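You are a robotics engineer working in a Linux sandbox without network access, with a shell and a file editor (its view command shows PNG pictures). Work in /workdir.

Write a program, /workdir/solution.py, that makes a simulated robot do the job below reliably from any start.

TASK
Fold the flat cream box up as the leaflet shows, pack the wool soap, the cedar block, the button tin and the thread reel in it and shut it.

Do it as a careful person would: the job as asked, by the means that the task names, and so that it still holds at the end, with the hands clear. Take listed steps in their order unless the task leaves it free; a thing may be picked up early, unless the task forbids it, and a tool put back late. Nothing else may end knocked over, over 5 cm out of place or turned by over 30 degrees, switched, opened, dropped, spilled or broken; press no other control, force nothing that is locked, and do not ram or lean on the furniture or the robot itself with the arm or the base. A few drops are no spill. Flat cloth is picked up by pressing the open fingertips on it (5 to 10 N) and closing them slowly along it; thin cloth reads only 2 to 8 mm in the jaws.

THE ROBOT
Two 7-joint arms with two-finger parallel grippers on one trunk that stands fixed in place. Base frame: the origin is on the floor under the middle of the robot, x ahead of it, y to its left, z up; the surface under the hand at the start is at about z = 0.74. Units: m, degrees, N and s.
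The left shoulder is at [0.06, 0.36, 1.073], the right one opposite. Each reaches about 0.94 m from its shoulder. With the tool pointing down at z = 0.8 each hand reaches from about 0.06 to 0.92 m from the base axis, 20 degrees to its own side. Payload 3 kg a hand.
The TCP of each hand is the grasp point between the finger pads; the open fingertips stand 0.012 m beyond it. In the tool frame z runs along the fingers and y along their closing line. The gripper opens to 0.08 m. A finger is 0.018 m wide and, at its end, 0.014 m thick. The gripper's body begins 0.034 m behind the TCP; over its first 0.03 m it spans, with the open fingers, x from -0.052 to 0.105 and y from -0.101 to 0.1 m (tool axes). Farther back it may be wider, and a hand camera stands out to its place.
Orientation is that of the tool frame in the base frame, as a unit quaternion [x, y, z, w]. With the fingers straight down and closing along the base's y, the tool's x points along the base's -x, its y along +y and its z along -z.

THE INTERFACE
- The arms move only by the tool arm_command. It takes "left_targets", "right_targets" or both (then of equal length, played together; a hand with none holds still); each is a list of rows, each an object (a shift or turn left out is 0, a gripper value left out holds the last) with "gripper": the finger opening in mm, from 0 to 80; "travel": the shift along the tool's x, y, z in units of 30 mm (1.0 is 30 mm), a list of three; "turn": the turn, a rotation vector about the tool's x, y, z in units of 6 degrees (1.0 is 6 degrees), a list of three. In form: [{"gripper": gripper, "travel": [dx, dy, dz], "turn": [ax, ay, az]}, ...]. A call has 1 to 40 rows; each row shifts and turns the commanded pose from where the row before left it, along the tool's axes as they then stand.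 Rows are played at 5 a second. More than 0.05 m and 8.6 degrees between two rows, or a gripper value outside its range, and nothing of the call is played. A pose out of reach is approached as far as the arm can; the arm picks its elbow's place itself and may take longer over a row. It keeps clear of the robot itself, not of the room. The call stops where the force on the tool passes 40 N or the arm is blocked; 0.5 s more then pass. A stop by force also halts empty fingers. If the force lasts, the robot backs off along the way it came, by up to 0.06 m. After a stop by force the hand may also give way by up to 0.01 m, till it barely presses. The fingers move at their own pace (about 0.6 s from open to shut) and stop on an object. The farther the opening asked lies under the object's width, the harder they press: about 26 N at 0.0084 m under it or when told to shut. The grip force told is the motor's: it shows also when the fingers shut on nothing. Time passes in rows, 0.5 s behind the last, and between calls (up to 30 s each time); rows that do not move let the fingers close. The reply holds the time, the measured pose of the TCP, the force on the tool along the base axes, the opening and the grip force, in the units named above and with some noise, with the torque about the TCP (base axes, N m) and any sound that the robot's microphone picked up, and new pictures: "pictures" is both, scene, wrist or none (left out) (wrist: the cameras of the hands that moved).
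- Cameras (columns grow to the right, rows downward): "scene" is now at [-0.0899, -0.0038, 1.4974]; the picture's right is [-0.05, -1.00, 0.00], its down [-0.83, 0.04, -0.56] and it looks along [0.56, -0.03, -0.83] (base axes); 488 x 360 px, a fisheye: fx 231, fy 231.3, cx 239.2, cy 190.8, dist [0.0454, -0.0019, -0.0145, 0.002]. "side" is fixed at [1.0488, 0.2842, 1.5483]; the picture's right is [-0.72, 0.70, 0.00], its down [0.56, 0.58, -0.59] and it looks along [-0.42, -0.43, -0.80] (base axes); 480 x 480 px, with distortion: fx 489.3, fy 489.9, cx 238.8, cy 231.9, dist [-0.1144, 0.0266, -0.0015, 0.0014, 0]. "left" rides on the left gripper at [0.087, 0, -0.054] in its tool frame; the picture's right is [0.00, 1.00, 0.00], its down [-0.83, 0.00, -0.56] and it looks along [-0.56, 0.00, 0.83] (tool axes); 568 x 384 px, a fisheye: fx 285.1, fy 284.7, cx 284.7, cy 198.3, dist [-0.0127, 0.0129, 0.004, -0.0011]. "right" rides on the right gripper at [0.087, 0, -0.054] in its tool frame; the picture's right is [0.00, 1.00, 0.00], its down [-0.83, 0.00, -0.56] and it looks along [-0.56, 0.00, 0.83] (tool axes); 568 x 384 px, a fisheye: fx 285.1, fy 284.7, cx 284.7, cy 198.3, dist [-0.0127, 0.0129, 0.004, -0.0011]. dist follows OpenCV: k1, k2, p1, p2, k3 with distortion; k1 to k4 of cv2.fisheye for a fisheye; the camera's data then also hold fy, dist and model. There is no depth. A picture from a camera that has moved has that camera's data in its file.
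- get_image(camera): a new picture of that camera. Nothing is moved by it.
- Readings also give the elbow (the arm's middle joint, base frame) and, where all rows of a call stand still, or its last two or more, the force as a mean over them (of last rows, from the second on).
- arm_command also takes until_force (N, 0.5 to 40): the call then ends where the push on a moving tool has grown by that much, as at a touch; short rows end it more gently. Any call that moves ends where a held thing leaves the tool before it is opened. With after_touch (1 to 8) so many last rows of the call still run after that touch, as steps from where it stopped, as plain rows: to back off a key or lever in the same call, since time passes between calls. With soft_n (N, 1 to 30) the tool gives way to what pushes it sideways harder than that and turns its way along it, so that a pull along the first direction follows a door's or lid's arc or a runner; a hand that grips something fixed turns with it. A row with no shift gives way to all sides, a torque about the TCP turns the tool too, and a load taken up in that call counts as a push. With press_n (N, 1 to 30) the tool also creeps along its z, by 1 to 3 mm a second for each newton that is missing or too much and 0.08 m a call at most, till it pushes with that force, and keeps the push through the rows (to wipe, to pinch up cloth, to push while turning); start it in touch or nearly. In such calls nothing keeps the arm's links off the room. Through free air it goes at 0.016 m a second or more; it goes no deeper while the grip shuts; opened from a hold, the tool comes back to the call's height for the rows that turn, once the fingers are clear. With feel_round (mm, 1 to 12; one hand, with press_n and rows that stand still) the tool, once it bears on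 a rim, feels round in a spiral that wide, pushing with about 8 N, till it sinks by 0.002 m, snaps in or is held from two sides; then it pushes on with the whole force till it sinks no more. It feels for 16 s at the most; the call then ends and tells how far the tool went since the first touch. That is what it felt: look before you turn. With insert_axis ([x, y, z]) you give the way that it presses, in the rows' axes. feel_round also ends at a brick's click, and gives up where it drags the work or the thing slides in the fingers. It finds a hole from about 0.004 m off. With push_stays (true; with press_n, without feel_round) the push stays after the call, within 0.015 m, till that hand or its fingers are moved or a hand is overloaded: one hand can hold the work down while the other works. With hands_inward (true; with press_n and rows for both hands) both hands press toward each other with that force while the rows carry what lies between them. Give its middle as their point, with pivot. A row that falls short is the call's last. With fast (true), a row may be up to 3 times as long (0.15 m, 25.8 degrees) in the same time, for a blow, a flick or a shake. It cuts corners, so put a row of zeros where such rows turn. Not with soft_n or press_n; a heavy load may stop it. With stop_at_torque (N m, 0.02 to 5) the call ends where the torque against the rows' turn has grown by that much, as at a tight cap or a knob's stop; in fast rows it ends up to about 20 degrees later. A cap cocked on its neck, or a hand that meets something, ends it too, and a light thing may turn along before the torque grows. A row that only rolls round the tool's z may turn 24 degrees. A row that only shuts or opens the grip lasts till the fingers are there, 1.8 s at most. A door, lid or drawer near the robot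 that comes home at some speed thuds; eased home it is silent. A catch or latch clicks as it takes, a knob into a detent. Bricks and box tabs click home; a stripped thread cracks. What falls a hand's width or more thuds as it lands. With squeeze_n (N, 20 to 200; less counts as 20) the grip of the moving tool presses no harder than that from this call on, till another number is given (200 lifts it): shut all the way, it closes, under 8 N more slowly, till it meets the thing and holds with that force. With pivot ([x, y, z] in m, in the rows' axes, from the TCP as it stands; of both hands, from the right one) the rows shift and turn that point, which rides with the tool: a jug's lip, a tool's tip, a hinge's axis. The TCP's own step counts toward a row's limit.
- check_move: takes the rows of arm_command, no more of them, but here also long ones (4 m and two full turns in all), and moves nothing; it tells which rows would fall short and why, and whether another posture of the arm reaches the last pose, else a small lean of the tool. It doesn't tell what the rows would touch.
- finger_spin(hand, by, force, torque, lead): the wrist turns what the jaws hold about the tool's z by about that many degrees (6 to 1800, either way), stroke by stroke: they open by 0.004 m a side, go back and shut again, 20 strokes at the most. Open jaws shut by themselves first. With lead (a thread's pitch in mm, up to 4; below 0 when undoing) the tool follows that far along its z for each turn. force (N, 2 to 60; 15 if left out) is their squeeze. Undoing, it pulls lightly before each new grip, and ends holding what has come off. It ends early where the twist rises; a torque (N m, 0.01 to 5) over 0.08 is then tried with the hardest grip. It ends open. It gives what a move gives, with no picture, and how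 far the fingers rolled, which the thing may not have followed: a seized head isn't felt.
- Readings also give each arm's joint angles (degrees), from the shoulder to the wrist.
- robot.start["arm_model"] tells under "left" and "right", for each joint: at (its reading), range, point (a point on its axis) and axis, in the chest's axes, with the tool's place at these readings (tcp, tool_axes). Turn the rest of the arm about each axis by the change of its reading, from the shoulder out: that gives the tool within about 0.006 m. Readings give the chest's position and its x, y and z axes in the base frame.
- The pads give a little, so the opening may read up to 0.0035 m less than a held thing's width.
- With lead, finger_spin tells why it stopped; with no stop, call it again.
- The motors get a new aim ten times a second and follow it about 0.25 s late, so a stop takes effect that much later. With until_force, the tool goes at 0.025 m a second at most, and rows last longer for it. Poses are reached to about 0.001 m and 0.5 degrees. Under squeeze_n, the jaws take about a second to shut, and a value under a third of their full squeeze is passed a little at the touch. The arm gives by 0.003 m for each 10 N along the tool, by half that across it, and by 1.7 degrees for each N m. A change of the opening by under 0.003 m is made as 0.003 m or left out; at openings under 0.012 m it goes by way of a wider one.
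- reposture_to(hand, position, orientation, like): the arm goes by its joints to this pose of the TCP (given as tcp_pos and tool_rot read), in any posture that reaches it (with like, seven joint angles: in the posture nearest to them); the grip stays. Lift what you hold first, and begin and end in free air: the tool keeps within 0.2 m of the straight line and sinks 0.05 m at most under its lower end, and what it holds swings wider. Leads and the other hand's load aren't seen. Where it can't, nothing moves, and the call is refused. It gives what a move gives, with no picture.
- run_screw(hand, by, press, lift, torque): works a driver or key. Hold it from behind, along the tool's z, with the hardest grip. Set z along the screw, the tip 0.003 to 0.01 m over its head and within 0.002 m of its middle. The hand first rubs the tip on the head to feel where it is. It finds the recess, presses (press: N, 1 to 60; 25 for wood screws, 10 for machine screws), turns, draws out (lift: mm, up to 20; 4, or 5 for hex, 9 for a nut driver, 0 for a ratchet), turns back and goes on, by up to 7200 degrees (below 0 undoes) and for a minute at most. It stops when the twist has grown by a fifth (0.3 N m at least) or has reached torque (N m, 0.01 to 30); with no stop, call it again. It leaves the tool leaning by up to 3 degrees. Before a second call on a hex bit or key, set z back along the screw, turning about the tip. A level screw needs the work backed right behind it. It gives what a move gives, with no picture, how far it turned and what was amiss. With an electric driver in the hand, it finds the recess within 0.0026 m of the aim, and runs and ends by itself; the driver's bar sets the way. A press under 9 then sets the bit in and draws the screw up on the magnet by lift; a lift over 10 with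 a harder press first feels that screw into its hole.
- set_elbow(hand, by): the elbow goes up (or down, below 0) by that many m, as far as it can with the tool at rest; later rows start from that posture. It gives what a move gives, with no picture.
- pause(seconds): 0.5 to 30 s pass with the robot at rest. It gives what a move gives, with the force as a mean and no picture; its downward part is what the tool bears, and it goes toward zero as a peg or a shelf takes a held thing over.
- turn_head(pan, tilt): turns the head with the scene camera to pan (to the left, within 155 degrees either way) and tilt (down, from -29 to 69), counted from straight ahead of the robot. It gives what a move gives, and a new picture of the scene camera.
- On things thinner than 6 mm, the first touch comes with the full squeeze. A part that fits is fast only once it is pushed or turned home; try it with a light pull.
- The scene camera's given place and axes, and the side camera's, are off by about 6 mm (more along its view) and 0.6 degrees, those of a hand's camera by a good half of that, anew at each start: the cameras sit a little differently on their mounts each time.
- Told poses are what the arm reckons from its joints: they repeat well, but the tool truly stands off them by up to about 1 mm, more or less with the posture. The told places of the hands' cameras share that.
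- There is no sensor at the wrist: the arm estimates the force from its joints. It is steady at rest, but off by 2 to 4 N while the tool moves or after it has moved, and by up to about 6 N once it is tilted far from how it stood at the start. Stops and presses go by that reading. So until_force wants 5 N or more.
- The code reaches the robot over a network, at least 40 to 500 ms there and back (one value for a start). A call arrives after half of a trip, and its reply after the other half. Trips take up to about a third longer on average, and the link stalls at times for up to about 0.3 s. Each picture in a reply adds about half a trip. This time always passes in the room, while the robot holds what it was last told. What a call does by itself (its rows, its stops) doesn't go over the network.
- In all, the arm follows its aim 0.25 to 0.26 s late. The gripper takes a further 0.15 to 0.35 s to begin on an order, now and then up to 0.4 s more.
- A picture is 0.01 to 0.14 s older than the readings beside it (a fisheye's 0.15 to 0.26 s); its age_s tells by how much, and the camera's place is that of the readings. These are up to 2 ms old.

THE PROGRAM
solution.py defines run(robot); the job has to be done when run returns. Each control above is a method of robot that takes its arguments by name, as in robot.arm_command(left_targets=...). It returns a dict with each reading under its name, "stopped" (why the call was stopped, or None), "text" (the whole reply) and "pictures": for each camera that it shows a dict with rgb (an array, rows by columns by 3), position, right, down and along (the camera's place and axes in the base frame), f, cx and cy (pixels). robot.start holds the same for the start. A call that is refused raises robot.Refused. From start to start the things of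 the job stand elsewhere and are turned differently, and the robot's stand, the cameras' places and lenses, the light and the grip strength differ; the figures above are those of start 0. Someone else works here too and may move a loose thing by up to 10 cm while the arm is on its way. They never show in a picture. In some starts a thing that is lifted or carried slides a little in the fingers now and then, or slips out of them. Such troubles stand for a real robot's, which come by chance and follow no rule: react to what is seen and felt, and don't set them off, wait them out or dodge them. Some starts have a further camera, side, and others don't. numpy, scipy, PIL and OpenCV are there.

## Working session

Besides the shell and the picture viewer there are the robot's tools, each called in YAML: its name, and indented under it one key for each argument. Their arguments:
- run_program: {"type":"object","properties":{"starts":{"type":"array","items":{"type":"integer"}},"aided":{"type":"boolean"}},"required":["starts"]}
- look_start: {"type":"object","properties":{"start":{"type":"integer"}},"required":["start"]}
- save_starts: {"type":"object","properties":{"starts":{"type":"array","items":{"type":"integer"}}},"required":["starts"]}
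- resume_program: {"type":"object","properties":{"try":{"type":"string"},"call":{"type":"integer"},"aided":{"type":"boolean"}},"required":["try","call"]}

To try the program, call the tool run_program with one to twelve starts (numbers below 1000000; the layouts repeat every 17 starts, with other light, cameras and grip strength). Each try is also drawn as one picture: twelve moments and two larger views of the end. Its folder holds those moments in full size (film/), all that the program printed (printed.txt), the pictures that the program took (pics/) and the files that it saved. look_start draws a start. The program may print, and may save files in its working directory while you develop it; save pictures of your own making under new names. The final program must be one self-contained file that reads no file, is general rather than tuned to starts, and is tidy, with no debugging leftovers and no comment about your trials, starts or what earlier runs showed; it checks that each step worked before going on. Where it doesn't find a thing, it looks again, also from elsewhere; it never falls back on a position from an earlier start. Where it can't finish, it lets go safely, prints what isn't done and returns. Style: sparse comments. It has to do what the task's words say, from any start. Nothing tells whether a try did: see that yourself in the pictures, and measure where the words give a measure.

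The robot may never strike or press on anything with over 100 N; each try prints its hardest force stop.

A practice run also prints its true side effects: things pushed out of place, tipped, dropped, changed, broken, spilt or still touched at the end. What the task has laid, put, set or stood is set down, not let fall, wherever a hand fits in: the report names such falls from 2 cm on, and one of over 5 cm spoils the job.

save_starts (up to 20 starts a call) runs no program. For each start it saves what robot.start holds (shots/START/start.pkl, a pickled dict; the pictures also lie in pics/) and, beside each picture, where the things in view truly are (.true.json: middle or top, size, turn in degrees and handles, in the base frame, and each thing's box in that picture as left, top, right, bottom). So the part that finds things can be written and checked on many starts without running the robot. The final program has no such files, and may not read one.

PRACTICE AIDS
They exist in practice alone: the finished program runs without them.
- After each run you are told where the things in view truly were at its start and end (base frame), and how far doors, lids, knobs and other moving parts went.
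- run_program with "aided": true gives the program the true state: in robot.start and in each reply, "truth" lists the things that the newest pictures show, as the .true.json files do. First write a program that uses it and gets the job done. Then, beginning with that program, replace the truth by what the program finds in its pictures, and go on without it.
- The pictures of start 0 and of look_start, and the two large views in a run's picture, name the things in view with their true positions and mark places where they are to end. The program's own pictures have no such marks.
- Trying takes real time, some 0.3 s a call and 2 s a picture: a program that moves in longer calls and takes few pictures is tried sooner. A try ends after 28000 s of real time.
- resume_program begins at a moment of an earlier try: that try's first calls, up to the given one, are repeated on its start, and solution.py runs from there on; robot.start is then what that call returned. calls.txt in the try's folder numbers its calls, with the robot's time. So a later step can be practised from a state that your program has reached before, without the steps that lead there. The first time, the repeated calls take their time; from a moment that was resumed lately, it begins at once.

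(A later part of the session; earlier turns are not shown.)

```bash
cd /workdir/new && cat o9.py && cat bld && cat sm && cat extra.py && cat dbg.py && cat off.py && ls /workdir/shots | tr '\n' ' '
```

```text
from off import *
from PIL import Image
ims=[]
for run,n in (('118_start59',40),('103_start52',None)):
    n=n or re.search(r'## survey call (\d+)',open(f'/workdir/runs/{run}/log.txt').read())[1]
    b=loadstate(f'/workdir/runs/{run}/state_{n}.pkl')
    vs,_=picviews(run,1,14,b.fixes); v=[v for v in vs if v.camera=='scene'][-1]
    tones,seen=from_above(v,740); off=cv2.blur(tones,(2,2))-wood_tone(v,b.box)
    rgb=v.read(v.project(GRID+740*Z),v.picture['rgb'].astype(np.float32))
    wood=(warmth(off) > -0.085) & (warmth(off) < 0.15) & (off[..., 0] > -1)
    ims.append(np.hstack([rgb*1.4,np.dstack([np.clip(128+warmth(off)*600,0,255)]*3),np.dstack([wood*255]*3)])[::-1,::-1]); print(warmth(wood_tone(v,b.box)))
Image.fromarray(np.clip(np.vstack(ims),0,255).astype(np.uint8)).resize((1237,639)).save('/tmp/a.png')
#!/usr/bin/env python3
# bld [last]  |  bld RUN CALL first [last]
import sys,glob,zlib,base64,os,py_compile
os.chdir('/workdir/new'); a=sys.argv[1:]
s=''.join(open(f).read() for f in sorted(glob.glob('p[0-9]_*.py'))+['dbg.py']+glob.glob('extra.py'))
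if len(a)>=3:
    f=glob.glob(f'/workdir/runs/{a[0]}*/state_{a[1]}.pkl')[0]
    s+='SAVED=%r\ndef run(robot): drive(robot,STAGES,SAVED,%s,%r,%r)\n'%(base64.b64encode(zlib.compress(open(f,'rb').read())).decode(),a[1],a[2],a[3] if len(a)>3 else None)
else: s+='def run(robot): drive(robot,STAGES,last=%r)\n'%(a[0] if a else None)
open('../solution.py','w').write(s); py_compile.compile('../solution.py',doraise=True)
#!/usr/bin/env python3
import sys,glob,os,re
n=int(sys.argv[1]) if len(sys.argv)>1 else 1
for d in sorted(sorted(glob.glob('/workdir/runs/*'),key=os.path.getmtime)[-n:]):
    print('===',d.split('/')[-1]); cur=[]; 
    if not os.path.exists(d+'/log.txt'): print(open(d+'/printed.txt').read()[-1500:]); continue
    for l in open(d+'/log.txt'):
        l=l.strip()
        m=re.match(r'look (\d+) ag=(\S+) at \[.*?\] \S+(?: err \[(.*?)\] (\S+))?(.*)',l)
        if m:
            e=[float(x) for x in (m[3] or '0').split()]; s=re.sub(r' [RL][bf]e=-\S+','',m[5]); s=re.sub(r'(-?\d+)\((-?\d+)\)',lambda k:k[1] if abs(int(k[1])-int(k[2]))<4 else k[0],s); s=re.sub(r' (rim|inner)=\S+| flap=\d+\(8.\)| [RL]side=8[0-3]','',s)
            if float(m[2])<0.3: cur+=[m[1]+'?']*(cur[-1:]!=[m[1]+'?']); continue
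            if float(m[2])<0.58: s+=' ag'+m[2]
            if max(map(abs,e))>2.6: s+=' ERR%s'%e
            if s and not re.fullmatch(r" back=[34].( flap=\S+)?",s): cur.append(m[1]+s)
        elif l.startswith('carry'):
            m=re.match(r'carry (\d+) \w+ (\w+) (.)\w+ turn (\S+) tilt (\S+) lift (\S+) \d (.*) -> (.*) off (.*) err (.*)',l); 
            f=lambda s:','.join('%.0f'%float(x) for x in re.findall(r'-?\d+\.?\d*',s))
            cur.append(f'{m[1]} {m[2]} {m[3]}{m[4]}/{m[5]}/{m[6]} {f(m[7])} off {f(m[9])} e {f(m[10])}')
        elif l.startswith('##'): w=l.split(); print(' ',w[1],w[3],' '.join(w[7:]),'|','; '.join(cur)); cur=[]
        elif 'held thing' in l and l.startswith('STOP'): cur.append('H'+l.split()[1])
        elif l.endswith('as the arm can: row 1') or 'row 1 (row 1: the wrist' in l: cur.append('R'+l.split()[1])
        elif ': stopped in row' not in l: cur.append(l.replace('heard: ','').replace(' hand out of reach, approached as far as the arm can','').replace('the force on the tool passed its limit at','').split('(the read')[0][:130])
    print('  ','; '.join(cur[:24]+cur[24:][-4:]))
os.system('date +%T')
STAGES=[s for _,s in STEPS]
import pickle, builtins, time, traceback, base64, os
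np.set_printoptions(precision=1, suppress=True, linewidth=200)
def print(*a):
    with open('log.txt','a') as f: builtins.print(*a,file=f)
class Spy:
    def __init__(s,r): s.r=r; s.start=r.start; s.Refused=r.Refused; s.n=0; s.T={}; s.clock=0; s.fresh={}
    def __getattr__(s,k):
        def f(**a):
            try: rep=getattr(s.r,k)(**a)
            except s.Refused as e: print('   REFUSED',s.n,k,str(e)[:150]); raise
            if k in ('reposture_to','set_elbow'): builtins.print(s.n+1,'%.0f'%rep['clock'],k,a['hand'],rep[a['hand']+'_elbow'],rep[a['hand']+'_joint angles'],file=open('trace.txt','a'))
            s.n+=1; s.clock=rep.get('clock',s.clock)
            if k!='get_image' and k!='check_move': s.fresh={}
            for t in rep.get('truth') or []:
                o=s.T.get(t['name'])
                if o and 'cream box' not in t['name'] and t['name'] not in ('wool soap','cedar block','button tin','thread reel') and np.linalg.norm(vec(*t['centre'])-o['centre'])>0.0025: print('   MOVED',s.n,t['name'],o['centre'],t['centre'])
            if rep.get('stopped') and 'until_force' in a: builtins.print(s.n,'TOUCH',rep['stopped'][:140],file=open('trace.txt','a'))
            for t in rep.get('truth') or []: s.T[t['name']]=t; s.fresh[t['name']]=t
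            if rep.get('stopped') and ('until_force' not in a or 'held' in rep['stopped']): print('   STOP',s.n,rep['stopped'][:110])
            for l in rep['text'].split('\n'):
                if 'out of reach' in l and k!='set_elbow' or l.startswith('heard'): print('   NOTE',s.n,l[:160])
            return rep
        return f
def short(n): return n.replace('right ','R').replace('left ','L').replace('front ear','fe').replace('back ear','be').replace(' wall','')
def tname(n): return n[15:].replace('lid wing','wing').replace('lid flap','flap').replace('wall top','rim')
def state(b):
    d=dict(model=b.arms.model,focus=b.focus,fixes=b.fixes,woods=b.woods,box=vars(b.box),table=b.table and {k:(np.minimum(v,255).astype(np.uint8) if k=='free' else v) for k,v in vars(b.table).items()},things=[(t.place,t.yaw) for t in b.things],tips=[t.tip and tuple(t.tip) for t in b.things])
    return d
def restore(b,d):
    b.fixes,b.woods=d['fixes'],d['woods']; b.box=Box(**d['box']); b.table=Table.__new__(Table); vars(b.table).update(d['table'])
    for t,(p,y) in zip(b.things,d['things']): t.place,t.yaw=p,y
    for t,k in zip(b.things,d.get('tips',[])): t.tip=k and Tip(*k)
def mark(b,tag):
    print('##',tag,'call',b.robot.n,'t',b.robot.clock,*(['table near %.0f left %.0f foot %.0f'%(b.table.near,b.table.left,b.table.foot(600))] if tag=='survey' else [])); pickle.dump(state(b),open('state_%d.pkl'%b.robot.n,'wb'))
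_look=Bench.look; _measure=Bench.measure
def measure(s,views,guess,creases):
    box=_measure(s,views,guess,creases); T=s.robot.fresh; t=T.get('flat cream box')
    pickle.dump(dict(views=[(v.camera,v.picture) for v in views],hands=[s.arms.pose(h)+(s.arms.opening(h),) for h in HANDS],state=state(s),creases=creases,truth=T),open('look_%03d.pkl'%s.robot.n,'wb'))
    msg='  look %d ag=%.2f at %s %.1f'%(s.robot.n,agreement(views,box,s.solids()),box.origin,box.yaw)
    A={tname(n):t['now'] for n,t in T.items() if 'now' in t}
    if t: msg+=' err %s %.1f'%(box.origin[:2]-1000*vec(*t['centre'][:2]),wrap(box.yaw-t['yaw']))
    for n,a in box.angles.items():
        if n in creases or abs(a-A.get(n,a))>3.5: msg+=' %s=%.0f'%(short(n),a)+('(%.0f)'%A[n] if n in A else '')
    print(msg); return box
Bench.measure=measure
_carry=carry
def carry(bench,thing,goal,yaw,grasp,way):
    p=thing.place.copy(); _carry(bench,thing,goal,yaw,grasp,way); t=bench.robot.fresh.get(thing.name)
    print('  carry',bench.robot.n,thing.name,grasp.hand,'turn',grasp.turn,'tilt',grasp.tilt,'lift %.0f'%(way[0][0][2]-757),len(way),p[:2],'->',goal[:2],'off',(thing.place-goal)[:2],'err',t and ((thing.place-1000*vec(*t['centre']))[:2],round(wrap(thing.yaw-t['yaw'],180)*(not thing.round)),t['tilt']))
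_inspect=Bench.inspect
def inspect(s,thing):
    _inspect(s,thing); t=s.robot.T.get(thing.name)
    print('  INSPECT',s.robot.n,thing.name,s.box.local(thing.place)[:2].round(),'%.0f'%wrap(thing.yaw-s.box.yaw,180),thing.tip and vec(*thing.tip).round(),t and 'e%s z%.0f tilt %d'%((thing.place-1000*vec(*t['centre']))[:2].round(),1000*t['centre'][2]-740,t['tilt']))
    pickle.dump(state(s),open('state_%d.pkl'%s.robot.n,'wb'))
Bench.inspect=inspect
_ft=Thing.fit_tipped
def ft(t,views,near,solids):
    r=_ft(t,views,near,solids); b=BENCH[0]
    pickle.dump(dict(views=[(v.camera,v.picture,v.hands) for v in views],state=state(b),near=near,name=t.name,truth=b.robot.T.get(t.name),r=r[:2]),open('tip_%03d.pkl'%b.robot.n,'wb')); return r
Thing.fit_tipped=ft

def drive(robot,stages,saved=None,n=0,first=None,last=None):
    r=Spy(robot)
    if saved:
        import zlib
        d=pickle.loads(zlib.decompress(base64.b64decode(saved))); r.n=n; r.start=dict(r.pause(seconds=0.5),arm_model=d['model'])
    b=BENCH[0]=Bench(r)
    if saved: restore(b,d); b.focus=d['focus']
    names=[f.__name__ for f in stages]
    try:
        for f in stages[names.index(first) if first else 0:names.index(last)+1 if last else None]:
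            f(b); mark(b,f.__name__)
        if not last: b.fly(IDLE); print('ALL DONE')
    except Exception: print(traceback.format_exc().split("\n")[-2], [f.name for f in traceback.extract_tb(__import__("sys").exc_info()[2])])
    return b
_play=Arms.play; SPLIT=[0]; BENCH=[None]; PICS=[None]
def trace(a,paths,tag=''):
    b=BENCH[0]; import sys; f=sys._getframe(2); names=[]
    while f and len(names)<2:
        if f.f_code.co_name not in ('go','both','play','glide','<dictcomp>','<listcomp>'): names.append(f.f_code.co_name)
        f=f.f_back
    s='%d %.0f %s '%(a.robot.n,a.robot.clock,'<'.join(names))
    for h in HANDS:
        p,R=a.pose(h); F=a.force(h)@b.box.axes
        if h in paths: s+=' %s%s lag%s F%s g%.0f'%(h[0].upper(),b.box.local(p+R[:,2]*12),a.lag(h)@b.box.axes,F.round(),a.opening(h))
        elif np.linalg.norm(F)>8: s+=' %s F%s'%(h[0],F.round())
        if np.linalg.norm(F)>9 and p[2]>850: print('   AIRFORCE',a.robot.n,names,h,p,a.force(h),a.reply[h+'_elbow'])
    s+=' o%.1f'%max(np.degrees(np.linalg.norm(cv2.Rodrigues(a.pose(h)[1].T@a.aim[h][1])[0])) for h in paths)+' l%.0f e%.0f'%(1000*a.reply['left_elbow'][1],1000*a.reply['right_elbow'][1])
    if PICS[0]:
        for c in PICS[0]: a.robot.get_image(camera=c)
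        T=a.robot.fresh; t=T.get('flat cream box')
        if t: s+=' | %s %.0f'%(b.box.local(1000*vec(*t['centre']))[:2],wrap(t['yaw']-b.box.yaw))
        s+=' '+' '.join('%s=%.0f'%(short(tname(n)),t['now']) for n,t in sorted(T.items()) if 'now' in t and abs(t['now']-b.box.angles[tname(n)])>2.5)
    with open('trace.txt','a') as f: builtins.print(re.sub(r'\.(?=[ \]])','',re.sub(r'(?<=[ \[]) +','',s)).replace('-0 ','0 '),file=f)
def play(a,paths,carrying=False,**o):
    n=max(map(len,paths.values())); k=SPLIT[0] if SPLIT[0] and 'until_force' not in o and min(p[-1][0][2] for p in paths.values())<830 else n
    paths={h:p+[p[-1][:2]]*(n-len(p)) for h,p in paths.items()}
    for i in range(0,n,k):
        try: r=_play(a,{h:p[i:i+k] for h,p in paths.items()},carrying,**o)
        finally: trace(a,paths)
    return r
Arms.play=play
import glob,pickle,sys
src=''.join(open(f).read() for f in sorted(glob.glob('/workdir/new/p[0-9]_*.py')))
exec(src)
np.set_printoptions(precision=1,suppress=True,linewidth=200)
def tname(n): return n[15:].replace('lid wing','wing').replace('lid flap','flap').replace('wall top','rim')
def load(f):
    d=pickle.load(open(f,'rb')); s=d['state']
    views=[View(c,p,d['hands'],s['fixes'][c],s['woods'][c]) for c,p in d['views']]
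    b=Bench.__new__(Bench); b.things=make_things(); b.box=Box(**s['box']); b.fixes=s['fixes']; b.woods=s['woods']
    for t,(p,y) in zip(b.things,s['things']): t.place,t.yaw=p,y
    T=d['truth']; A={tname(n):t['now'] for n,t in T.items() if 'now' in t}
    return b,views,d,T.get('flat cream box'),A
def draw(views,box,name,scale=2):
    from PIL import Image
    out=[]
    for v in views:
        im=cv2.resize(v.picture['rgb'],None,fx=scale,fy=scale,interpolation=cv2.INTER_CUBIC)
        o=Outline(v,box,3); ag=o.agreement()
        for p,a in zip(v.project(o.points),ag): cv2.circle(im,tuple(int(round((c+0.5)*scale-0.5)) for c in p),1,(0,255,0) if a>0.5 else (255,0,0),-1)
        out.append(im[:, 110*scale:460*scale])
    Image.fromarray(np.hstack(out)).save(name)
def picviews(run,lo,hi,fixes=None):
    import json
    from PIL import Image
    fixes=fixes or {c:np.zeros(6) for c in CAMERAS}; woods={c:np.zeros(3) for c in CAMERAS}; P=[]
    for f in sorted(glob.glob(f'/workdir/runs/{run}/pics/*.png')):
        n,c=f.split('/')[-1][:-4].split('_')
        if lo<=int(n)<=hi and c!='side':
            p=json.load(open(f[:-3]+'json')); p['rgb']=np.array(Image.open(f).convert('RGB')); P.append((int(n),c,p))
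    def hand(p):
        R=vec(p['right'],p['down'],p['along']).T@vec((0,1,0),(-0.8264,0,-0.5631),CAMERA_AXIS); return 1000*vec(*p['position'])-R@CAMERA_PLACE,R,80
    return [View(c,p,[hand(min((q for q in P if q[1]==h),key=lambda q:abs(q[0]-n))[2]) for h in HANDS],fixes[c],woods[c]) for n,c,p in P],fixes
def loadstate(f):
    s=pickle.load(open(f,'rb')); s=s.get('state',s)
    b=Bench.__new__(Bench); b.things=make_things(); b.box=Box(**s['box']); b.fixes=s['fixes']; b.woods=s['woods']
    b.table=Table.__new__(Table); vars(b.table).update(s['table']); b.arms=Arms.__new__(Arms)
    for t,(p,y) in zip(b.things,s['things']): t.place,t.yaw=p,y
    for t,k in zip(b.things,s.get('tips',[])): t.tip=k and Tip(*k)
    return b
0 1 10 11 12 13 14 15 16 2 3 4 5 6 7 8 9 
```

```bash
cd /workdir/new && cat p0_math.py p1_arms.py p2_model.py
```

```text
"""Folds the flat mailer box, packs four things into it and shuts it.

Lengths are in mm and angles in degrees. A pose is (position, rotation matrix).
The box frame lies under the middle of the box's floor, with y toward the lid.
"""
import collections
import contextlib
import functools
import itertools
import re

import cv2
import numpy as np
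from scipy.optimize import differential_evolution
from scipy.spatial.transform import Rotation

X, Y, Z = np.eye(3)
HANDS = ('left', 'right')
OUTWARD = {'left': Y, 'right': -Y}


class Failed(Exception):
    """A step did not work; it may be tried again."""


class OutOfReach(Failed):
    pass


class Lost(Exception):
    """A thing is nowhere to be seen, so the job cannot be finished."""


def vec(*parts):
    return np.array(parts, float)


def unit(v):
    return np.asarray(v, float) / np.linalg.norm(v)


def cs(deg):
    return vec(np.cos(np.radians(deg)), np.sin(np.radians(deg)))


def wrap(deg, period=360):
    return (deg + period / 2) % period - period / 2


def rot(axis, deg):
    return cv2.Rodrigues(unit(axis) * np.radians(deg))[0]


def lean(toward, deg):
    return rot(np.cross(Z, toward), deg)


def upright(camera):
    """Tool axes with the fingers down and the hand's camera on the given side."""
    return np.column_stack([unit(camera), np.cross(-Z, unit(camera)), -Z])


def up(pose, height):
    return pose[0] + height * Z, pose[1]


def line(a, b, step, swing=8):
    """Poses from a to b, at most step mm and swing degrees apart; b may bring an opening."""
    turn = Rotation.from_matrix(a[1].T @ b[1]).as_rotvec()
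    n = max(1, int(np.ceil(max(np.linalg.norm(b[0] - a[0]) / step, np.degrees(np.linalg.norm(turn)) / swing))))
    return [(a[0] + (b[0] - a[0]) * k / n, a[1] @ cv2.Rodrigues(turn * k / n)[0]) + (tuple(b[2:]) if k == 1 else ())
            for k in range(1, n + 1)]


# ---------------------------------------------------------------- arms

TIP = 12.0
FINGER = 12.8
UPPER_ARM, FOREARM = 327, 393
JOINT_STIFFNESS = vec(4500, 4500, 3500, 3500, 2000, 2000, 2000)
CAMERA_PLACE = vec(87, 0, -54)
SHOULDER = {h: vec(60, 0, 1073) + 360 * OUTWARD[h] for h in HANDS}
ELBOW_ROOM = {'left': 110, 'right': 12}  # beyond the shoulder; on the right are the leaflet and a wall


def hand_blocks(opening):
    """The hand as blocks in its tool frame: (block, axis, low or high)."""
    a = opening / 2
    return vec((-9, 9, a, a + 12, -6, 12), (-10.5, 10.5, a + 4, a + 26, -34, -6),
               (-9, 9, -a - 12, -a, -6, 12), (-10.5, 10.5, -a - 26, -a - 4, -34, -6),
               (-21, 21, -100, 100, -55, -34), (-31, 31, -104, 104, -100, -55), (-52, -28, -17, 17, -83, -45),
               (-42, 42, -42, 42, -290, -107), (-30, 30, -95, 95, -160, -107),
               (25, 75, -6, 6, -95, -68), (66, 109, -17, 17, -92, -50)).reshape(-1, 3, 2)


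def hand_points(opening, finger_step=12):
    grids = [np.meshgrid(*[np.linspace(lo, hi, max(2, int((hi - lo) / (finger_step if k < 4 else 12)) + 1)) for lo, hi in block])
             for k, block in enumerate(hand_blocks(opening))]
    return np.vstack([np.stack(grid, -1).reshape(-1, 3) for grid in grids])


def hand_gap(a, b):
    """Distance between two hands, each given as (position, rotation, opening)."""
    gaps = []
    for one, other in ((a, b), (b, a)):
        points = (hand_points(one[2]) @ one[1].T + one[0] - other[0]) @ other[1]
        blocks = hand_blocks(other[2])
        d = np.maximum(blocks[None, :, :, 0] - points[:, None], points[:, None] - blocks[None, :, :, 1])
        gaps.append((np.linalg.norm(np.maximum(d, 0), axis=2) + np.minimum(d.max(2), 0)).min())
    return min(gaps)


def wrist_of(h, pose):
    """The top of the hand's axis, and the wrist joint beside it."""
    along = pose[1][:, 2]
    top = pose[0] - 207 * along
    arm = SHOULDER[h] - top
    return top, top + 88 * unit(arm - arm @ along * along)


def forearm_points(h, pose):
    """Points on the underside of the wrist, the forearm and the raised elbow."""
    top, wrist = wrist_of(h, pose)
    span, back = np.linalg.norm(SHOULDER[h] - wrist), unit(SHOULDER[h] - wrist)
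    inward, along = unit(np.cross(Z, back)) * OUTWARD[h][1], (FOREARM ** 2 - UPPER_ARM ** 2 + span ** 2) / (2 * span)
    elbow = wrist + along * back + np.sqrt(max(FOREARM ** 2 - along ** 2, 0)) * Z
    forearm = [wrist + s * (back + 0.25 * Z) for s in (-40, 0, 45, 90, 140)]
    return ([middle + aside * inward - 60 * Z for aside in (-85, -40, 0, 40, 85) for middle in [top] + forearm]
            + [middle + 120 * inward - 35 * Z for middle in forearm[1:4]] + [elbow - 115 * inward - 80 * Z])


def leeway(poses):
    """How much room the arms have at these poses: short of their reach, and clear of each other."""
    wrists = {h: wrist_of(h, pose) for h, pose in poses.items()}
    room = []
    for h, (top, wrist) in wrists.items():
        room.append(712 - np.linalg.norm(SHOULDER[h] - wrist))
        for other in set(poses) - {h}:
            arm, apart = (SHOULDER[h] - top)[:2], (wrists[other][0] - top)[:2]
            room.append(np.linalg.norm(apart - np.clip(apart @ arm / (arm @ arm), 0, 1) * arm) - 160)
    return min(room)


def bearing(h, R):
    """How far the hand is turned from having its camera outward, away from the robot being negative."""
    camera = R[:, 0]
    return np.degrees(np.arctan2(-camera[0], OUTWARD[h] @ camera))


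class Arms:
    """Plays paths of base-frame poses and keeps track of what was commanded."""

    def __init__(self, robot):
        self.robot = robot
        self.reply = robot.start
        self.model = robot.start['arm_model']
        self.aim = {h: self.pose(h) for h in HANDS}

    def pose(self, h):
        return (1000 * vec(*self.reply[h + '_tcp_pos']), Rotation.from_quat(self.reply[h + '_tool_rot']).as_matrix())

    def opening(self, h):
        return 1000 * self.reply[h + '_opening']

    def force(self, h):
        return vec(*self.reply[h + '_force'])

    def elbow(self, h):
        return 1000 * vec(*self.reply[h + '_elbow']) - SHOULDER[h]

    def lag(self, h):
        return self.pose(h)[0] - self.aim[h][0]

    def rows(self, h, poses):
        (p, R), rows = self.aim[h], []
        for q, Q, *opening in poses:
            rows.append({'travel': (R.T @ (q - p) / 30).tolist(),
                         'turn': (np.degrees(Rotation.from_matrix(R.T @ Q).as_rotvec()) / 6).tolist()})
            if opening:
                rows[-1]['gripper'] = float(np.clip(opening[0], 0, 80))
            p, R = q, Q
        return rows

    def path(self, h, way, step=40, start=None):
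        """Rows through the way's poses; wide turns go round by the side that the wrist allows."""
        poses, a = [], start or self.aim[h]
        for b in way:
            turns = bearing(h, a[1]), bearing(h, b[1])
            if np.ptp(turns) > 150:
                middle = (a[0] + b[0]) / 2, upright(rot(Z, np.mean(turns) * OUTWARD[h][1]) @ OUTWARD[h])
                poses += line(a, middle, step)
                a = middle
            poses += line(a, b, step)
            a = b
        return poses

    def paired(self, paths):
        """The paths at one length, and that length, provided that the hands keep clear of each other."""
        n = max(map(len, paths.values()))
        paths = {h: poses + [poses[-1][:2]] * (n - len(poses)) for h, poses in paths.items()}
        opening = {h: self.opening(h) for h in HANDS}
        for i in range(n):
            now = {h: paths[h][i] if h in paths else self.pose(h) for h in HANDS}
            opening.update({h: now[h][2] for h in HANDS if len(now[h]) > 2})
            if (n - 1 - i) % 2 == 0 and np.linalg.norm(now['left'][0] - now['right'][0]) < 260:
                if hand_gap(*[now[h][:2] + (opening[h],) for h in HANDS]) < -1:
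                    raise Failed('the hands would meet')
        return paths, n

    def play(self, paths, carrying=False, **options):
        """Plays both hands' rows together; tells whether it ended at a touch."""
        (paths, n), done = self.paired(paths), 0
        while done < n:
            part = {h: poses[done:done + 40] for h, poses in paths.items()}
            self.reply = self.robot.arm_command(**{h + '_targets': self.rows(h, part[h]) for h in part}, **options)
            stop = self.reply['stopped']
            if not stop and 'out of reach' not in self.reply['text']:
                self.aim.update({h: part[h][-1][:2] for h in part})
                done += 40
                continue
            self.aim.update({h: self.pose(h) for h in (HANDS if stop else part)})
            if not stop:
                raise OutOfReach('a pose is out of reach')
            if 'until_force' in options:
                return True
            row = re.search(r'row (\d+)', stop)
            if carrying or not row or 'held thing' not in stop:
                raise Failed(stop)
            done += int(row.group(1))
            if done < n:
                rest = {h: line(self.aim[h], poses[done], 10) + poses[done + 1:] for h, poses in paths.items()}
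                return self.play(rest, **options)
        return False

    def go(self, h, *way, step=40, grip=None, **options):
        poses = self.path(h, way, step)
        if grip is not None:
            poses[0] = poses[0][:2] + (grip,)
        return self.play({h: poses}, **options)

    def both(self, ways, step=40, **options):
        return self.play({h: self.path(h, way, step) for h, way in ways.items()}, **options)

    def glide(self, ways, step=40):
        """Goes through free air in short legs, and between them raises an elbow that has swung out too far."""
        paths, n = self.paired({h: self.path(h, way, step) for h, way in ways.items()})
        leaning = max(np.linalg.norm(poses[-1][1][:, 2] - self.aim[h][1][:, 2]) for h, poses in paths.items())
        for leg in np.array_split(range(n), min(n, int(max(n / 5, np.degrees(leaning) / 8)) + 1)):
            with contextlib.suppress(OutOfReach) if leg[-1] < n - 1 else contextlib.nullcontext():
                self.both({h: [poses[k] for k in leg] for h, poses in paths.items()}, 1.1 * step)
            for h in paths:
                if self.elbow(h) @ OUTWARD[h] > ELBOW_ROOM[h] or h == 'right' and self.elbow(h)[2] < 110:
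                    self.reply = self.robot.set_elbow(hand=h, by=0.05)
        self.aim.update({h: (self.pose(h)[0], self.aim[h][1]) for h in paths})  # drops what adds up over many rows

    def wait(self, seconds):
        self.reply = self.robot.pause(seconds=seconds)

    def jacobian(self, h):
        model, R, t, axes, points = self.model[h], np.eye(3), np.zeros(3), [], []
        for axis, point, turn in zip(model['axis'], model['point'], vec(*self.reply[h + '_joint angles']) - model['at']):
            axes.append(R @ axis)
            points.append(R @ point + t)
            S = rot(axes[-1], turn)
            R, t = S @ R, S @ (t - points[-1]) + points[-1]
        tcp = R @ model['tcp'] + t
        return np.array([np.r_[np.cross(a, tcp - p), a] for a, p in zip(axes, points)]).T

    def spread_elbows(self):
        """Sets the elbows a little outward, which turns the bulky wrists away from each other."""
        for h, out in OUTWARD.items():
            along, elbow, J = unit(wrist_of(h, self.pose(h))[1] - SHOULDER[h]), self.elbow(h), self.jacobian(h)
            aside, idle = unit(np.cross(Z, along)) * out[1], np.linalg.svd(J)[2][-1]
            shift = np.clip(ELBOW_ROOM[h] - 40 - elbow @ (out - aside), 0, 55) - elbow @ aside
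            if abs(shift) > 22:
                rate = np.radians(np.cross(J[3:, :3] @ idle[:3], elbow)) @ aside
                like = self.reply[h + '_joint angles'] + idle * np.clip(shift / rate, -50, 50)
                with contextlib.suppress(self.robot.Refused):
                    self.reply = self.robot.reposture_to(hand=h, position=(self.aim[h][0] / 1000).tolist(), like=like.tolist(),
                                                         orientation=Rotation.from_matrix(self.aim[h][1]).as_quat().tolist())

    def loaded(self, h, pose, force):
        """The pose to command so that the tool stands at pose while force acts on it."""
        (p, R), J = pose[:2], self.jacobian(h)
        give = J @ (J[:3].T @ force / JOINT_STIFFNESS)
        flex = R @ (vec(0.15, 0.15, 0.3) * (R.T @ force))
        return (p - 1000 * give[:3] - flex, cv2.Rodrigues(-give[3:])[0] @ R) + tuple(pose[2:])


# ---------------------------------------------------------------- the box

CARD = 3.0
SIDE_X, SIDE_HEIGHT, EAR_Y = 81.4, 38.1, 63.2
FRONT_Y, FRONT_HEIGHT, RIM_WIDTH, INNER_HEIGHT = -66.6, 38.9, 6.9, 37.1
BACK_Y, BACK_HEIGHT, LID_LENGTH, FLAP_HEIGHT = 66.6, 39.0, 122.9, 30.7
WING_X, WING_HEIGHT = 76.9, 30.1
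LID_Y = BACK_Y + BACK_HEIGHT
FLAP_Y = LID_Y + LID_LENGTH
RIM_Y = FRONT_Y - FRONT_HEIGHT
INNER_Y = RIM_Y - RIM_WIDTH
SIDES = {1: 'right', -1: 'left'}
TRAY = {'front wall': 89.3, 'rim': 82, 'inner wall': 97, 'right front ear': 89.5, 'left front ear': 89.5}


class Panel:
    """A convex piece of the flat blank, hinged to its parent at a distance along out."""

    def __init__(self, name, parent, out, distance, outline):
        self.name, self.parent, self.out = name, parent, out
        self.hinge, self.axis = distance * out + CARD / 2 * Z, np.cross(out, Z)
        corners = np.c_[np.array(outline, float), np.zeros(len(outline))]
        self.corners = corners if np.cross(corners[1] - corners[0], corners[2] - corners[1])[2] > 0 else corners[::-1]
        self.edges = list(zip(self.corners, np.roll(self.corners, -1, 0)))
        self.normals = np.array([unit(np.cross(b - a, Z)) for a, b in self.edges] + [Z, -Z])
        self.limits = np.r_[(self.normals[:-2] * self.corners).sum(1), CARD, 0]

    def joins(self, point):
        return abs((point - self.hinge) @ self.out) < 0.01 and (self.normals @ point < self.limits + 1).all()


def make_panels():
    def whole(*half):
        return list(half) + [(-x, y) for x, y in half[::-1]]

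    panels = [Panel('floor', None, Y, 0, whole((SIDE_X, FRONT_Y), (SIDE_X, BACK_Y))),
              Panel('front wall', 'floor', -Y, -FRONT_Y, whole((82.3, FRONT_Y), (82.3, RIM_Y))),
              Panel('rim', 'front wall', -Y, -RIM_Y, whole((78.3, RIM_Y), (78.3, INNER_Y))),
              Panel('inner wall', 'rim', -Y, -INNER_Y, whole((78.3, INNER_Y), (75, INNER_Y - INNER_HEIGHT))),
              Panel('back wall', 'floor', Y, BACK_Y, whole((81, BACK_Y), (81, LID_Y))),
              Panel('lid', 'back wall', Y, LID_Y, whole((WING_X, LID_Y), (WING_X, FLAP_Y))),
              Panel('flap', 'lid', Y, FLAP_Y, whole((71.7, FLAP_Y), (60, FLAP_Y + FLAP_HEIGHT)))]
    top, tip, edge = SIDE_X + SIDE_HEIGHT, WING_X + WING_HEIGHT, INNER_Y - INNER_HEIGHT
    for s, side in SIDES.items():
        panels.append(Panel(side + ' tab', 'inner wall', -Y, -edge,
                            vec((26.5, edge), (28.5, edge - 3), (60, edge - 3), (62, edge)) * (s, 1)))
        panels.append(Panel(side + ' side', 'floor', s * X, SIDE_X,
                            vec((SIDE_X, -EAR_Y), (top, -EAR_Y), (top, EAR_Y), (SIDE_X, EAR_Y)) * (s, 1)))
        for e, end, y in ((1, ' back', 110.7), (-1, ' front', 113.8)):
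            panels.append(Panel(side + end + ' ear', side + ' side', e * Y, EAR_Y,
                                vec((84, EAR_Y), (117.5, EAR_Y), (117.5, y - 20), (107.5, y), (84, y)) * (s, e)))
        panels.append(Panel(side + ' wing', 'lid', s * X, WING_X,
                            vec((WING_X, 112), (90, 117.5), (100, 129.5), (tip, 146), (tip, 210.5), (WING_X, 222)) * (s, 1)))
    return panels


PANELS = make_panels()
NAMES = [panel.name for panel in PANELS]


def edge_samples():
    """Rows of point, direction out of the panel, face normal, panel number, and whether it is a crease."""
    rows = []
    for k, panel in enumerate(PANELS[1:], 1):
        for (a, b), out in zip(panel.edges, panel.normals):
            crease = panel.joins((a + b) / 2)
            n = int(np.linalg.norm(b - a) / 5)
            for t in (np.arange(n) + 1) / (n + 1):
                point = a + t * (b - a)
                if any(child.parent == panel.name and child.joins(point) for child in PANELS):
                    continue
                rows.append(np.r_[point + 1.4 * crease * out, out, -Z, k, crease])
                if not crease:
                    rows.append(np.r_[point + CARD * Z, out, Z, k, 0])
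    return np.array(rows)


def carries(parent, name):
    return name is not None and (name == parent or carries(parent, PANELS[NAMES.index(name)].parent))


EDGES = edge_samples()
EDGE_PANEL = EDGES[:, 9].astype(int)
CARRIED = {name: np.array([carries(name, other) for other in NAMES]) for name in NAMES}


class Box:
    """Where the box stands and how far each crease is folded."""

    def __init__(self, origin, yaw, angles=None):
        self.origin, self.yaw = vec(*origin), yaw
        self.angles = dict(angles or dict.fromkeys(NAMES[1:], 0.0))

    def but(self, shift=0, turn=0, angles=()):
        return Box(self.origin + shift, self.yaw + turn, {**self.angles, **dict(angles)})

    @property
    def axes(self):
        return rot(Z, self.yaw)

    def world(self, points):
        return self.origin + np.asarray(points, float) @ self.axes.T

    def local(self, points):
        return (points - self.origin) @ self.axes

    def pose(self, point, R, tool_point=TIP * Z):
        """The tool's pose with a point of it at a place, all given in the box frame."""
        return self.world(point - R @ tool_point), self.axes @ R

    def frames(self):
        frames = {'floor': (self.axes, self.origin)}
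        for panel in PANELS[1:]:
            (R, t), S = frames[panel.parent], rot(panel.axis, self.angles[panel.name])
            frames[panel.name] = R @ S, t + R @ (panel.hinge - S @ panel.hinge)
        return [frames[name] for name in NAMES]

    def corners(self):
        return [panel.corners @ R.T + t for panel, (R, t) in zip(PANELS, self.frames())]

    def solids(self):
        return [(panel.normals @ R.T, panel.limits + panel.normals @ R.T @ t - 0.6)
                for panel, (R, t) in zip(PANELS, self.frames())]

    def edges(self):
        R, t = (np.array(part)[EDGE_PANEL] for part in zip(*self.frames()))
        point, out, face = (np.einsum('nij,nj->ni', R, EDGES[:, k:k + 3]) for k in (0, 3, 6))
        return point + t, out, face
```

```bash
cd /workdir/new && cat p3_eyes.py p5_bench.py
```

```text
# ---------------------------------------------------------------- pictures

def hidden(eye, points, solids):
    """Which points lie behind one of the convex solids, each given by its faces' normals and limits."""
    covered = np.zeros(len(points), bool)
    for normals, limits in solids:
        rate, room = (eye - points) @ normals.T, limits - points @ normals.T
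        t = room / np.where(np.abs(rate) < 1e-9, 1e-9, rate)
        enter, leave = np.where(rate < 0, t, 0).max(1), np.where(rate < 0, 1, t).min(1)
        covered |= np.maximum(enter, 0) < np.minimum(leave, 1)
    return covered


def gap_to(solids, points):
    return min((points @ normals.T - limits).max(1).min() for normals, limits in solids)


class View:
    """A picture; fix is its camera's mounting error (shift and turn), wood the table's tone as that camera sees it."""

    def __init__(self, camera, picture, hands, fix, wood):
        self.camera, self.picture, self.fix, self.wood = camera, picture, fix, wood
        self.told = vec(picture['right'], picture['down'], picture['along'])
        smooth = cv2.GaussianBlur(picture['rgb'].astype(np.float32), (0, 0), 0.7)
        red, green, blue = np.log(smooth + 6).transpose(2, 0, 1)
        self.tones = np.dstack([(red + 2 * green + blue) / 4, red - green, blue - green]).astype(np.float32)
        self.lit = cv2.erode((cv2.blur(smooth.max(2), (3, 3)) > 5).astype(np.float32), np.ones((7, 7)), borderValue=0)
        self.hands = []
        for p, R, opening in hands:
            blocks = hand_blocks(opening)
            for block in blocks[:-2] if np.linalg.norm(p + R @ CAMERA_PLACE - self.eye) < 20 else blocks:
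                normals = np.vstack([R.T, -R.T])
                self.hands.append((normals, np.r_[block[:, 1], -block[:, 0]] + normals @ p + 3))

    @property
    def eye(self):
        return 1000 * vec(*self.picture['position']) + self.fix[:3] @ self.told

    def project(self, points):
        c, k = self.picture, self.picture['dist']
        axes = cv2.Rodrigues(np.radians(self.fix[3:]))[0].T @ self.told
        x, y, z = np.moveaxis((points - self.eye) @ axes.T, -1, 0)
        r = np.hypot(x, y) + 1e-9
        t = np.arctan2(r, z)
        scale = t * (1 + np.polyval(np.r_[k[3::-1], 0], np.minimum(t, 1.5) ** 2)) / r
        return np.stack([c['cx'] + c['f'] * x * scale, c['cy'] + c['fy'] * y * scale], -1)

    def read(self, pixels, image=None):
        image = self.tones if image is None else image
        flat = pixels.reshape(-1, 2).astype(np.float32)
        grid = np.vstack([flat, np.zeros((1024 - len(flat) % 1024, 2), np.float32)]).reshape(-1, 1024, 2)
        values = cv2.remap(image, grid, None, cv2.INTER_LINEAR)
        return values.reshape((-1,) + image.shape[2:])[:len(flat)].reshape(pixels.shape[:-1] + image.shape[2:])

    def sees(self, points, solids=()):
        return (self.read(self.project(points), self.lit) > 0.9) & ~hidden(self.eye, points, self.hands + list(solids))

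    def sees_map(self, points, solids=()):
        coarse = points[::3, ::3]
        seen = self.sees(coarse.reshape(-1, 3), solids).reshape(coarse.shape[:2]).astype(np.uint8)
        return cv2.erode(seen, np.ones((2, 2))).repeat(3, 0).repeat(3, 1)[:len(points), :points.shape[1]] > 0

    def slopes(self, pixels, normals, reach):
        """Changes of tone per pixel along each normal, every half pixel out to reach."""
        along = np.arange(-reach - 0.5, reach + 0.6, 0.5)[:, None, None] * normals[:, None, None]
        across = vec(-2, -1, 0, 1, 2)[:, None] * (normals[:, ::-1] * (1, -1))[:, None, None]
        tones = self.read(pixels[:, None, None] + along + across).mean(2)
        return tones[:, 2:] - tones[:, :-2]


class Outline:
    """The box's edges that a view should show, and how strongly it shows an edge near each."""

    def __init__(self, view, box, reach, solids=(), only=None):
        points, out, face = box.edges()
        toward = view.eye - points
        distance = np.linalg.norm(toward, axis=1)
        face_on, cut_on = (face * toward).sum(1) / distance, (out * toward).sum(1) / distance
        cut_width = CARD * cut_on * view.picture['f'] / distance
        crease = EDGES[:, 10] > 0
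        folded = vec(0, *[box.angles[name] for name in NAMES[1:]])[EDGE_PANEL] > 40
        on_face = face_on > 0.08
        raised = points[:, 2] > box.origin[2] + 5
        keep = np.where(crease, folded & (on_face | (cut_on > 0.08)), on_face | (cut_width > 1.5) & raised)
        keep &= True if only is None else only[EDGE_PANEL]
        keep[keep] = view.sees(points[keep], box.solids() + list(solids))
        self.points, self.panel = points[keep], EDGE_PANEL[keep]
        out, face, on_face, cut_width, crease = (part[keep] for part in (out, face, on_face, cut_width, crease))

        pixels = view.project(self.points)
        J = np.stack([view.project(self.points + axis) - pixels for axis in (X, Y, Z)], 2)
        normals = np.einsum('nij,nj->ni', J, np.cross(out, face))[:, ::-1] * (1, -1)
        away = np.einsum('nij,nj->ni', J, np.where(on_face[:, None], out, face))
        normals *= (np.sign((normals * away).sum(1)) / (np.linalg.norm(normals, axis=1) + 1e-9))[:, None]
        self.gradient = np.einsum('ni,nij->nj', normals, J)

        light, red, blue = np.moveaxis(view.slopes(pixels, normals, reach), -1, 0)
        darker = np.where(crease, 0, np.where(on_face, 1 * (cut_width > 0.7), -1))[:, None]
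        light = np.where(darker == 0, 0.7 * light, np.maximum(-darker * light, 0))
        warmer = np.maximum(red - 0.5 * blue, 0) * (darker >= 0)
        self.strength = np.hypot(light, 2.2 * warmer)
        self.offsets = np.arange(-reach, reach + 0.1, 0.5)

    def nearest(self, spread):
        """Offset in pixels and weight of the likeliest edge at each point."""
        s, rows = self.strength, np.arange(len(self.strength))
        peaks = (s[:, 1:-1] >= s[:, :-2]) & (s[:, 1:-1] > s[:, 2:])
        rating = peaks * np.tanh(s[:, 1:-1] / 0.12) * np.exp(-0.5 * (self.offsets[1:-1] / spread) ** 2)
        k = rating.argmax(1) + 1
        before, top, after = s[rows, k - 1], s[rows, k], s[rows, k + 1]
        offset = self.offsets[k] + 0.25 * (after - before) / np.maximum(2 * top - before - after, 1e-6)
        return offset, top ** 4 / (top ** 4 + 0.045 ** 4) * (rating.max(1) > 0)

    def agreement(self, spread=1.2):
        offset, weight = self.nearest(spread)
        return weight * np.exp(-0.5 * (offset / spread) ** 2)


def fit_box(views, box, doubt, spreads=(5, 4, 3, 2, 1.5, 1, 1), solids=()):
    """Fits the box to the views' edges; doubt names what may change, and by about how much."""
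    keys, fixes = list(doubt), {view.camera: view.fix for view in views}
    sigma, moved = vec(*doubt.values()), vec(*[fixes[key[0]][key[1]] if key[0] in fixes else 0 for key in keys])
    for spread in spreads:
        A, b = np.diag(sigma ** -2), -moved / sigma ** 2
        frames = dict(zip(NAMES, box.frames()))
        for view in views:
            outline = Outline(view, box, int(2 * spread) + 1, solids)
            P, columns = outline.points, []
            for key in keys:
                if key in NAMES:
                    (R, t), panel = frames[key], PANELS[NAMES.index(key)]
                    motion = np.radians(np.cross(R @ panel.axis, P - t - R @ panel.hinge)) * CARRIED[key][outline.panel, None]
                elif key == 'yaw':
                    motion = np.radians(np.cross(Z, P - box.origin))
                elif key in ('x', 'y', 'z'):
                    motion = np.eye(3)['xyz'.index(key)]
                else:
                    axis = -view.told[key[1] % 3] * (key[0] == view.camera)
                    motion = axis if key[1] < 3 else np.radians(np.cross(axis, P - view.eye))
                columns.append((outline.gradient * motion).sum(1))
            J = np.array(columns).T
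            offset, weight = outline.nearest(spread)
            weight = 0.5 * weight / (1 + (offset / (0.8 * spread)) ** 2) ** 2 / spread
            A, b = A + J.T @ (weight[:, None] * J), b + J.T @ (weight * offset)
        step = np.linalg.solve(A, b)
        moved += step
        change = dict(zip(keys, step))
        box = box.but(vec(*[change.get(k, 0) for k in 'xyz']), change.get('yaw', 0),
                      {name: box.angles[name] + change[name] for name in keys if name in NAMES})
        for camera, fix in fixes.items():
            fix += [change.get((camera, k), 0) for k in range(6)]
    return box


def agreement(views, box, solids=()):
    values = np.concatenate([Outline(view, box, 3, solids).agreement() for view in views])
    return values.sum() / (len(values) + 5)


def scan_crease(views, box, name, angles, solids=()):
    """The box with one crease at the angle where the most of what it carries meets an edge."""
    def support(guess):
        outlines = [Outline(view, guess, 4, solids, CARRIED[name]) for view in views]
        return sum((outline.agreement(1.8) - 0.4).sum() for outline in outlines)

    return max((box.but(angles={name: angle}) for angle in angles), key=support)


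# ---------------------------------------------------------------- looking

CAMERAS = ('scene',) + HANDS
PLACE_DOUBT = {'x': 20, 'y': 20, 'yaw': 6}
MOUNT_DOUBT = {(camera, k): doubt * (1.7 if camera == 'scene' else 1)
               for camera in CAMERAS for k, doubt in enumerate((4, 4, 6, 0.4, 0.4, 0.4))}
CAMERA_AXIS = vec(-0.5631, 0, 0.8264)
IDLE = {h: (vec(600, 0, 1100) + 350 * OUTWARD[h], upright(OUTWARD[h])) for h in HANDS}
WIDE_FIT = (8, 6, 5, 4, 3, 2, 1.5, 1, 1)


class Bench:
    """What is known of the table and of all that is on it, and the looks that keep it up to date."""

    def __init__(self, robot):
        self.robot, self.arms = robot, Arms(robot)
        self.fixes = {camera: np.zeros(6) for camera in CAMERAS}
        self.woods = {camera: np.zeros(3) for camera in CAMERAS}
        self.things = make_things()
        self.box, self.table, self.focus = Box((620, -20, 740), 180), None, None

    @property
    def front(self):
        """The hand on the side of the box's front wall."""
        return 'left' if self.box.axes[1, 1] < 0 else 'right'

    @property
    def back(self):
        return HANDS[self.front == 'left']

    def side(self, h):
        return -Y if h == self.front else Y

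    def solids(self, but=None):
        return [thing.solid() for thing in self.things if thing.place is not None and thing is not but]

    def pictures(self, cameras):
        hands = [self.arms.pose(h) + (self.arms.opening(h),) for h in HANDS]
        return [View(camera, self.robot.get_image(camera=camera)['pictures'][camera], hands,
                     self.fixes[camera], self.woods[camera]) for camera in cameras]

    def ceiling(self):
        return max(self.box.origin[2] + 150, max(corners[:, 2].max() for corners in self.box.corners()) + 50)

    def fly(self, goals):
        """Takes the open hands up clear of the work, over, and down to their goals; round by the sides if need be."""
        def rises():
            return {h: max(ceiling - arms.aim[h][0][2], 0) for h in HANDS}

        arms, ceiling = self.arms, self.ceiling()
        ways = {h: [up(goal, max(ceiling - goal[0][2], 0)) + (80,), goal, goal] for h, goal in goals.items()}
        try:
            if max(rises().values()) > 1:
                arms.both({h: [up(arms.aim[h], rise)] for h, rise in rises().items()}, step=25)
            arms.glide(ways)
        except Failed:
            with contextlib.suppress(Failed):
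                arms.both({h: [up(arms.aim[h], max(rises().values()))] for h in HANDS}, step=15)
            with contextlib.suppress(Failed):
                arms.glide({h: [IDLE[h]] for h in HANDS}, step=25)
            arms.glide(ways)

    def overview(self, attempt=0):
        x, y, z = ((590, 230, 1090), (530, 290, 1060), (680, 170, 1050))[attempt % 3]
        self.fly({h: (vec(x, 0, z) + y * OUTWARD[h], upright(OUTWARD[h])) for h in HANDS})
        self.arms.spread_elbows()
        self.robot.turn_head(pan=-3, tilt=52)
        return self.pictures(CAMERAS)

    def find_box(self, yaws, least=0.55):
        for attempt in range(3):
            views = self.overview(attempt)
            for guess in box_guesses(views[0], self.box, yaws):
                for view in views[1:]:
                    box = fit_box([view], box_guesses(view, guess, [guess.yaw], 40)[0], PLACE_DOUBT, WIDE_FIT)
                    if agreement([view], box) > least:
                        self.box = box
                        return views
        raise Failed('the box is not to be seen')

    def find_thing(self, thing, views):
        near = np.linalg.norm(GRID[..., :2] - self.box.origin[:2], axis=2) < 520
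        for attempt in range(3):
            place, yaw, quality = thing.search(self.overview(attempt) if attempt else views, self.box.origin[2], near)
            if quality > thing.sure:
                thing.place, thing.yaw = place, yaw
                return
        raise Failed('the %s is not to be seen' % thing.name)

    def inspect(self, thing):
        """Finds a thing that has been moved or has fallen, however it has come to lie."""
        near, thing.tip = thing.place * (1, 1, 0) + self.box.origin * Z, None
        close = self.look(40)
        solids = self.solids(thing) + self.box.solids()
        for attempt in range(4):
            views = close + self.overview(attempt)
            guess = thing.search(views, near[2], self.table.top, solids) if attempt else thing.fit(views, near, 110, solids)
            place, yaw, tip, quality = thing.fit_tipped(views, guess[0], solids)
            if quality > thing.sure:
                thing.place, thing.yaw = (place, yaw) if tip else thing.fit(views, place, 6, solids)[:2]
                thing.tip = tip
                return
        raise Lost('the %s is not to be seen' % thing.name)

    def survey(self):
        for _ in range(3):
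            for camera in CAMERAS:
                self.fixes[camera][:], self.woods[camera][:] = 0, 0
            views = self.find_box(range(0, 360, 3))
            for view in views:
                view.fix[:3] = view.told @ (self.box.origin - box_guesses(view, self.box, [self.box.yaw], 40)[0].origin)
            self.box = fit_box(views, self.box, {**PLACE_DOUBT, **MOUNT_DOUBT}, WIDE_FIT)
            for view in views:
                view.wood[:] = wood_tone(view, self.box)
            covered = distance_from(paint(self.box.corners())) < 10
            for thing in self.things:
                self.find_thing(thing, views)
                covered |= np.linalg.norm(GRID[..., :2] - thing.place[:2], axis=2) < thing.radius + 22
            self.table = Table(views[0], self.box, covered)
            if self.calibrate(views):
                return
        raise Failed('the views of the blank do not agree')

    def calibrate(self, views):
        """Finds how the cameras sit on their mounts from views of the blank; tells whether these agree."""
        middle = self.box.world(55 * Y)
        for turn, tilt, distance in ((90, -22, 250), (-90, 0, 260), (-90, -22, 230), (0, 14, 240), (0, -8, 280)):
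            goals = {}
            for h, out in OUTWARD.items():
                camera = rot(Z, turn * out[1]) @ out
                R = lean(camera, tilt) @ upright(camera)
                p = middle + (125 if turn else 70) * out - R @ (distance * CAMERA_AXIS + CAMERA_PLACE)
                goals[h] = p + out * max(0, 135 - 3 * min(tilt, 0) * (turn == 0) - (p - middle) @ out), R
            if leeway(goals) > 0 and min(self.clearance(h, [goals[h]], 80) for h in HANDS) > 15:
                self.fly(goals)
                views = views + self.pictures(HANDS)
        self.box = fit_box(views, self.box, {'z': 1.5, **PLACE_DOUBT, **MOUNT_DOUBT}, WIDE_FIT, self.solids())
        return min(agreement([view], self.box, self.solids()) for view in views) > 0.45

    def look(self, focus=0, creases=()):
        """Looks at the box from both ends, and measures where it is and how far the creases are folded."""
        def guesses():
            for shift in (0, -7, 7):
                yield self.box.but(shift * self.box.axes[:, 1])
            for view in views:
                yield box_guesses(view, self.box, yaws)[0]

        yaws = self.box.yaw + np.arange(-45, 46, 3)
        for least in (0.55, 0.42):
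            middle = focus * Y + max(185, self.ceiling() - self.box.origin[2] + 10) * Z
            self.fly({h: self.box.pose(middle + 100 * self.side(h), upright(self.side(h)), 0 * Z) for h in HANDS})
            self.arms.spread_elbows()
            views, best, box = self.pictures(HANDS), 0, None
            for guess in guesses():
                fit = self.measure(views, guess, dict(creases))
                best, box = max((best, box), (agreement(views, fit, self.solids()), fit), key=lambda pair: pair[0])
                if best > 0.58:
                    break
            if best > least:
                self.box, self.focus = box, focus
                return views
            self.find_box(yaws, 0.42)
        raise Failed('the box does not look as it should')

    def measure(self, views, box, creases):
        solids = self.solids()
        for name, (low, high) in creases.items():
            box = scan_crease(views, box, name, np.arange(low, high + 1, 3.0), solids)
        box = fit_box(views, box, PLACE_DOUBT, (8, 6, 4, 3, 2), solids)
        for name, (low, high) in creases.items():
            box = scan_crease(views, box, name, np.arange(low, high + 1, 3.0), solids)
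        return fit_box(views, box, {**PLACE_DOUBT, **dict.fromkeys(creases, 5)}, (2.5, 2, 1.5, 1, 1), solids)

    def gap(self, points, but=None):
        """The least gap from the points to the leaflet, the things and the raised parts of the box."""
        raised = [solid for solid, corners in zip(self.box.solids(), self.box.corners())
                  if corners[:, 2].max() > self.box.origin[2] + 8]
        return min(self.table.leaflet_gap(points).min(), gap_to(raised + self.solids(but), points))

    def clearance(self, h, poses, opening, but=None):
        hand = hand_points(opening, 3.5 if len(poses) == 1 else 12)
        return self.gap(np.vstack([hand @ pose[1].T + pose[0] for pose in poses] + [forearm_points(h, pose) for pose in poses]), but)


def ease_off(bench, let_go=False):
    """Takes the weight off the fingers before the hands go anywhere."""
    arms = bench.arms
    with contextlib.suppress(Failed):
        if let_go:
            arms.both({h: [arms.aim[h] + (arms.opening(h) + 16,)] for h in HANDS})
        arms.both({h: [(arms.pose(h)[0] + 4 * Z, arms.aim[h][1])] for h in HANDS})


def attempt(bench, what, action, *arguments):
    try:
        action(*arguments)
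        ease_off(bench)
    except Failed as trouble:
        print('%s: %s' % (what, trouble))
        ease_off(bench, let_go=True)
```

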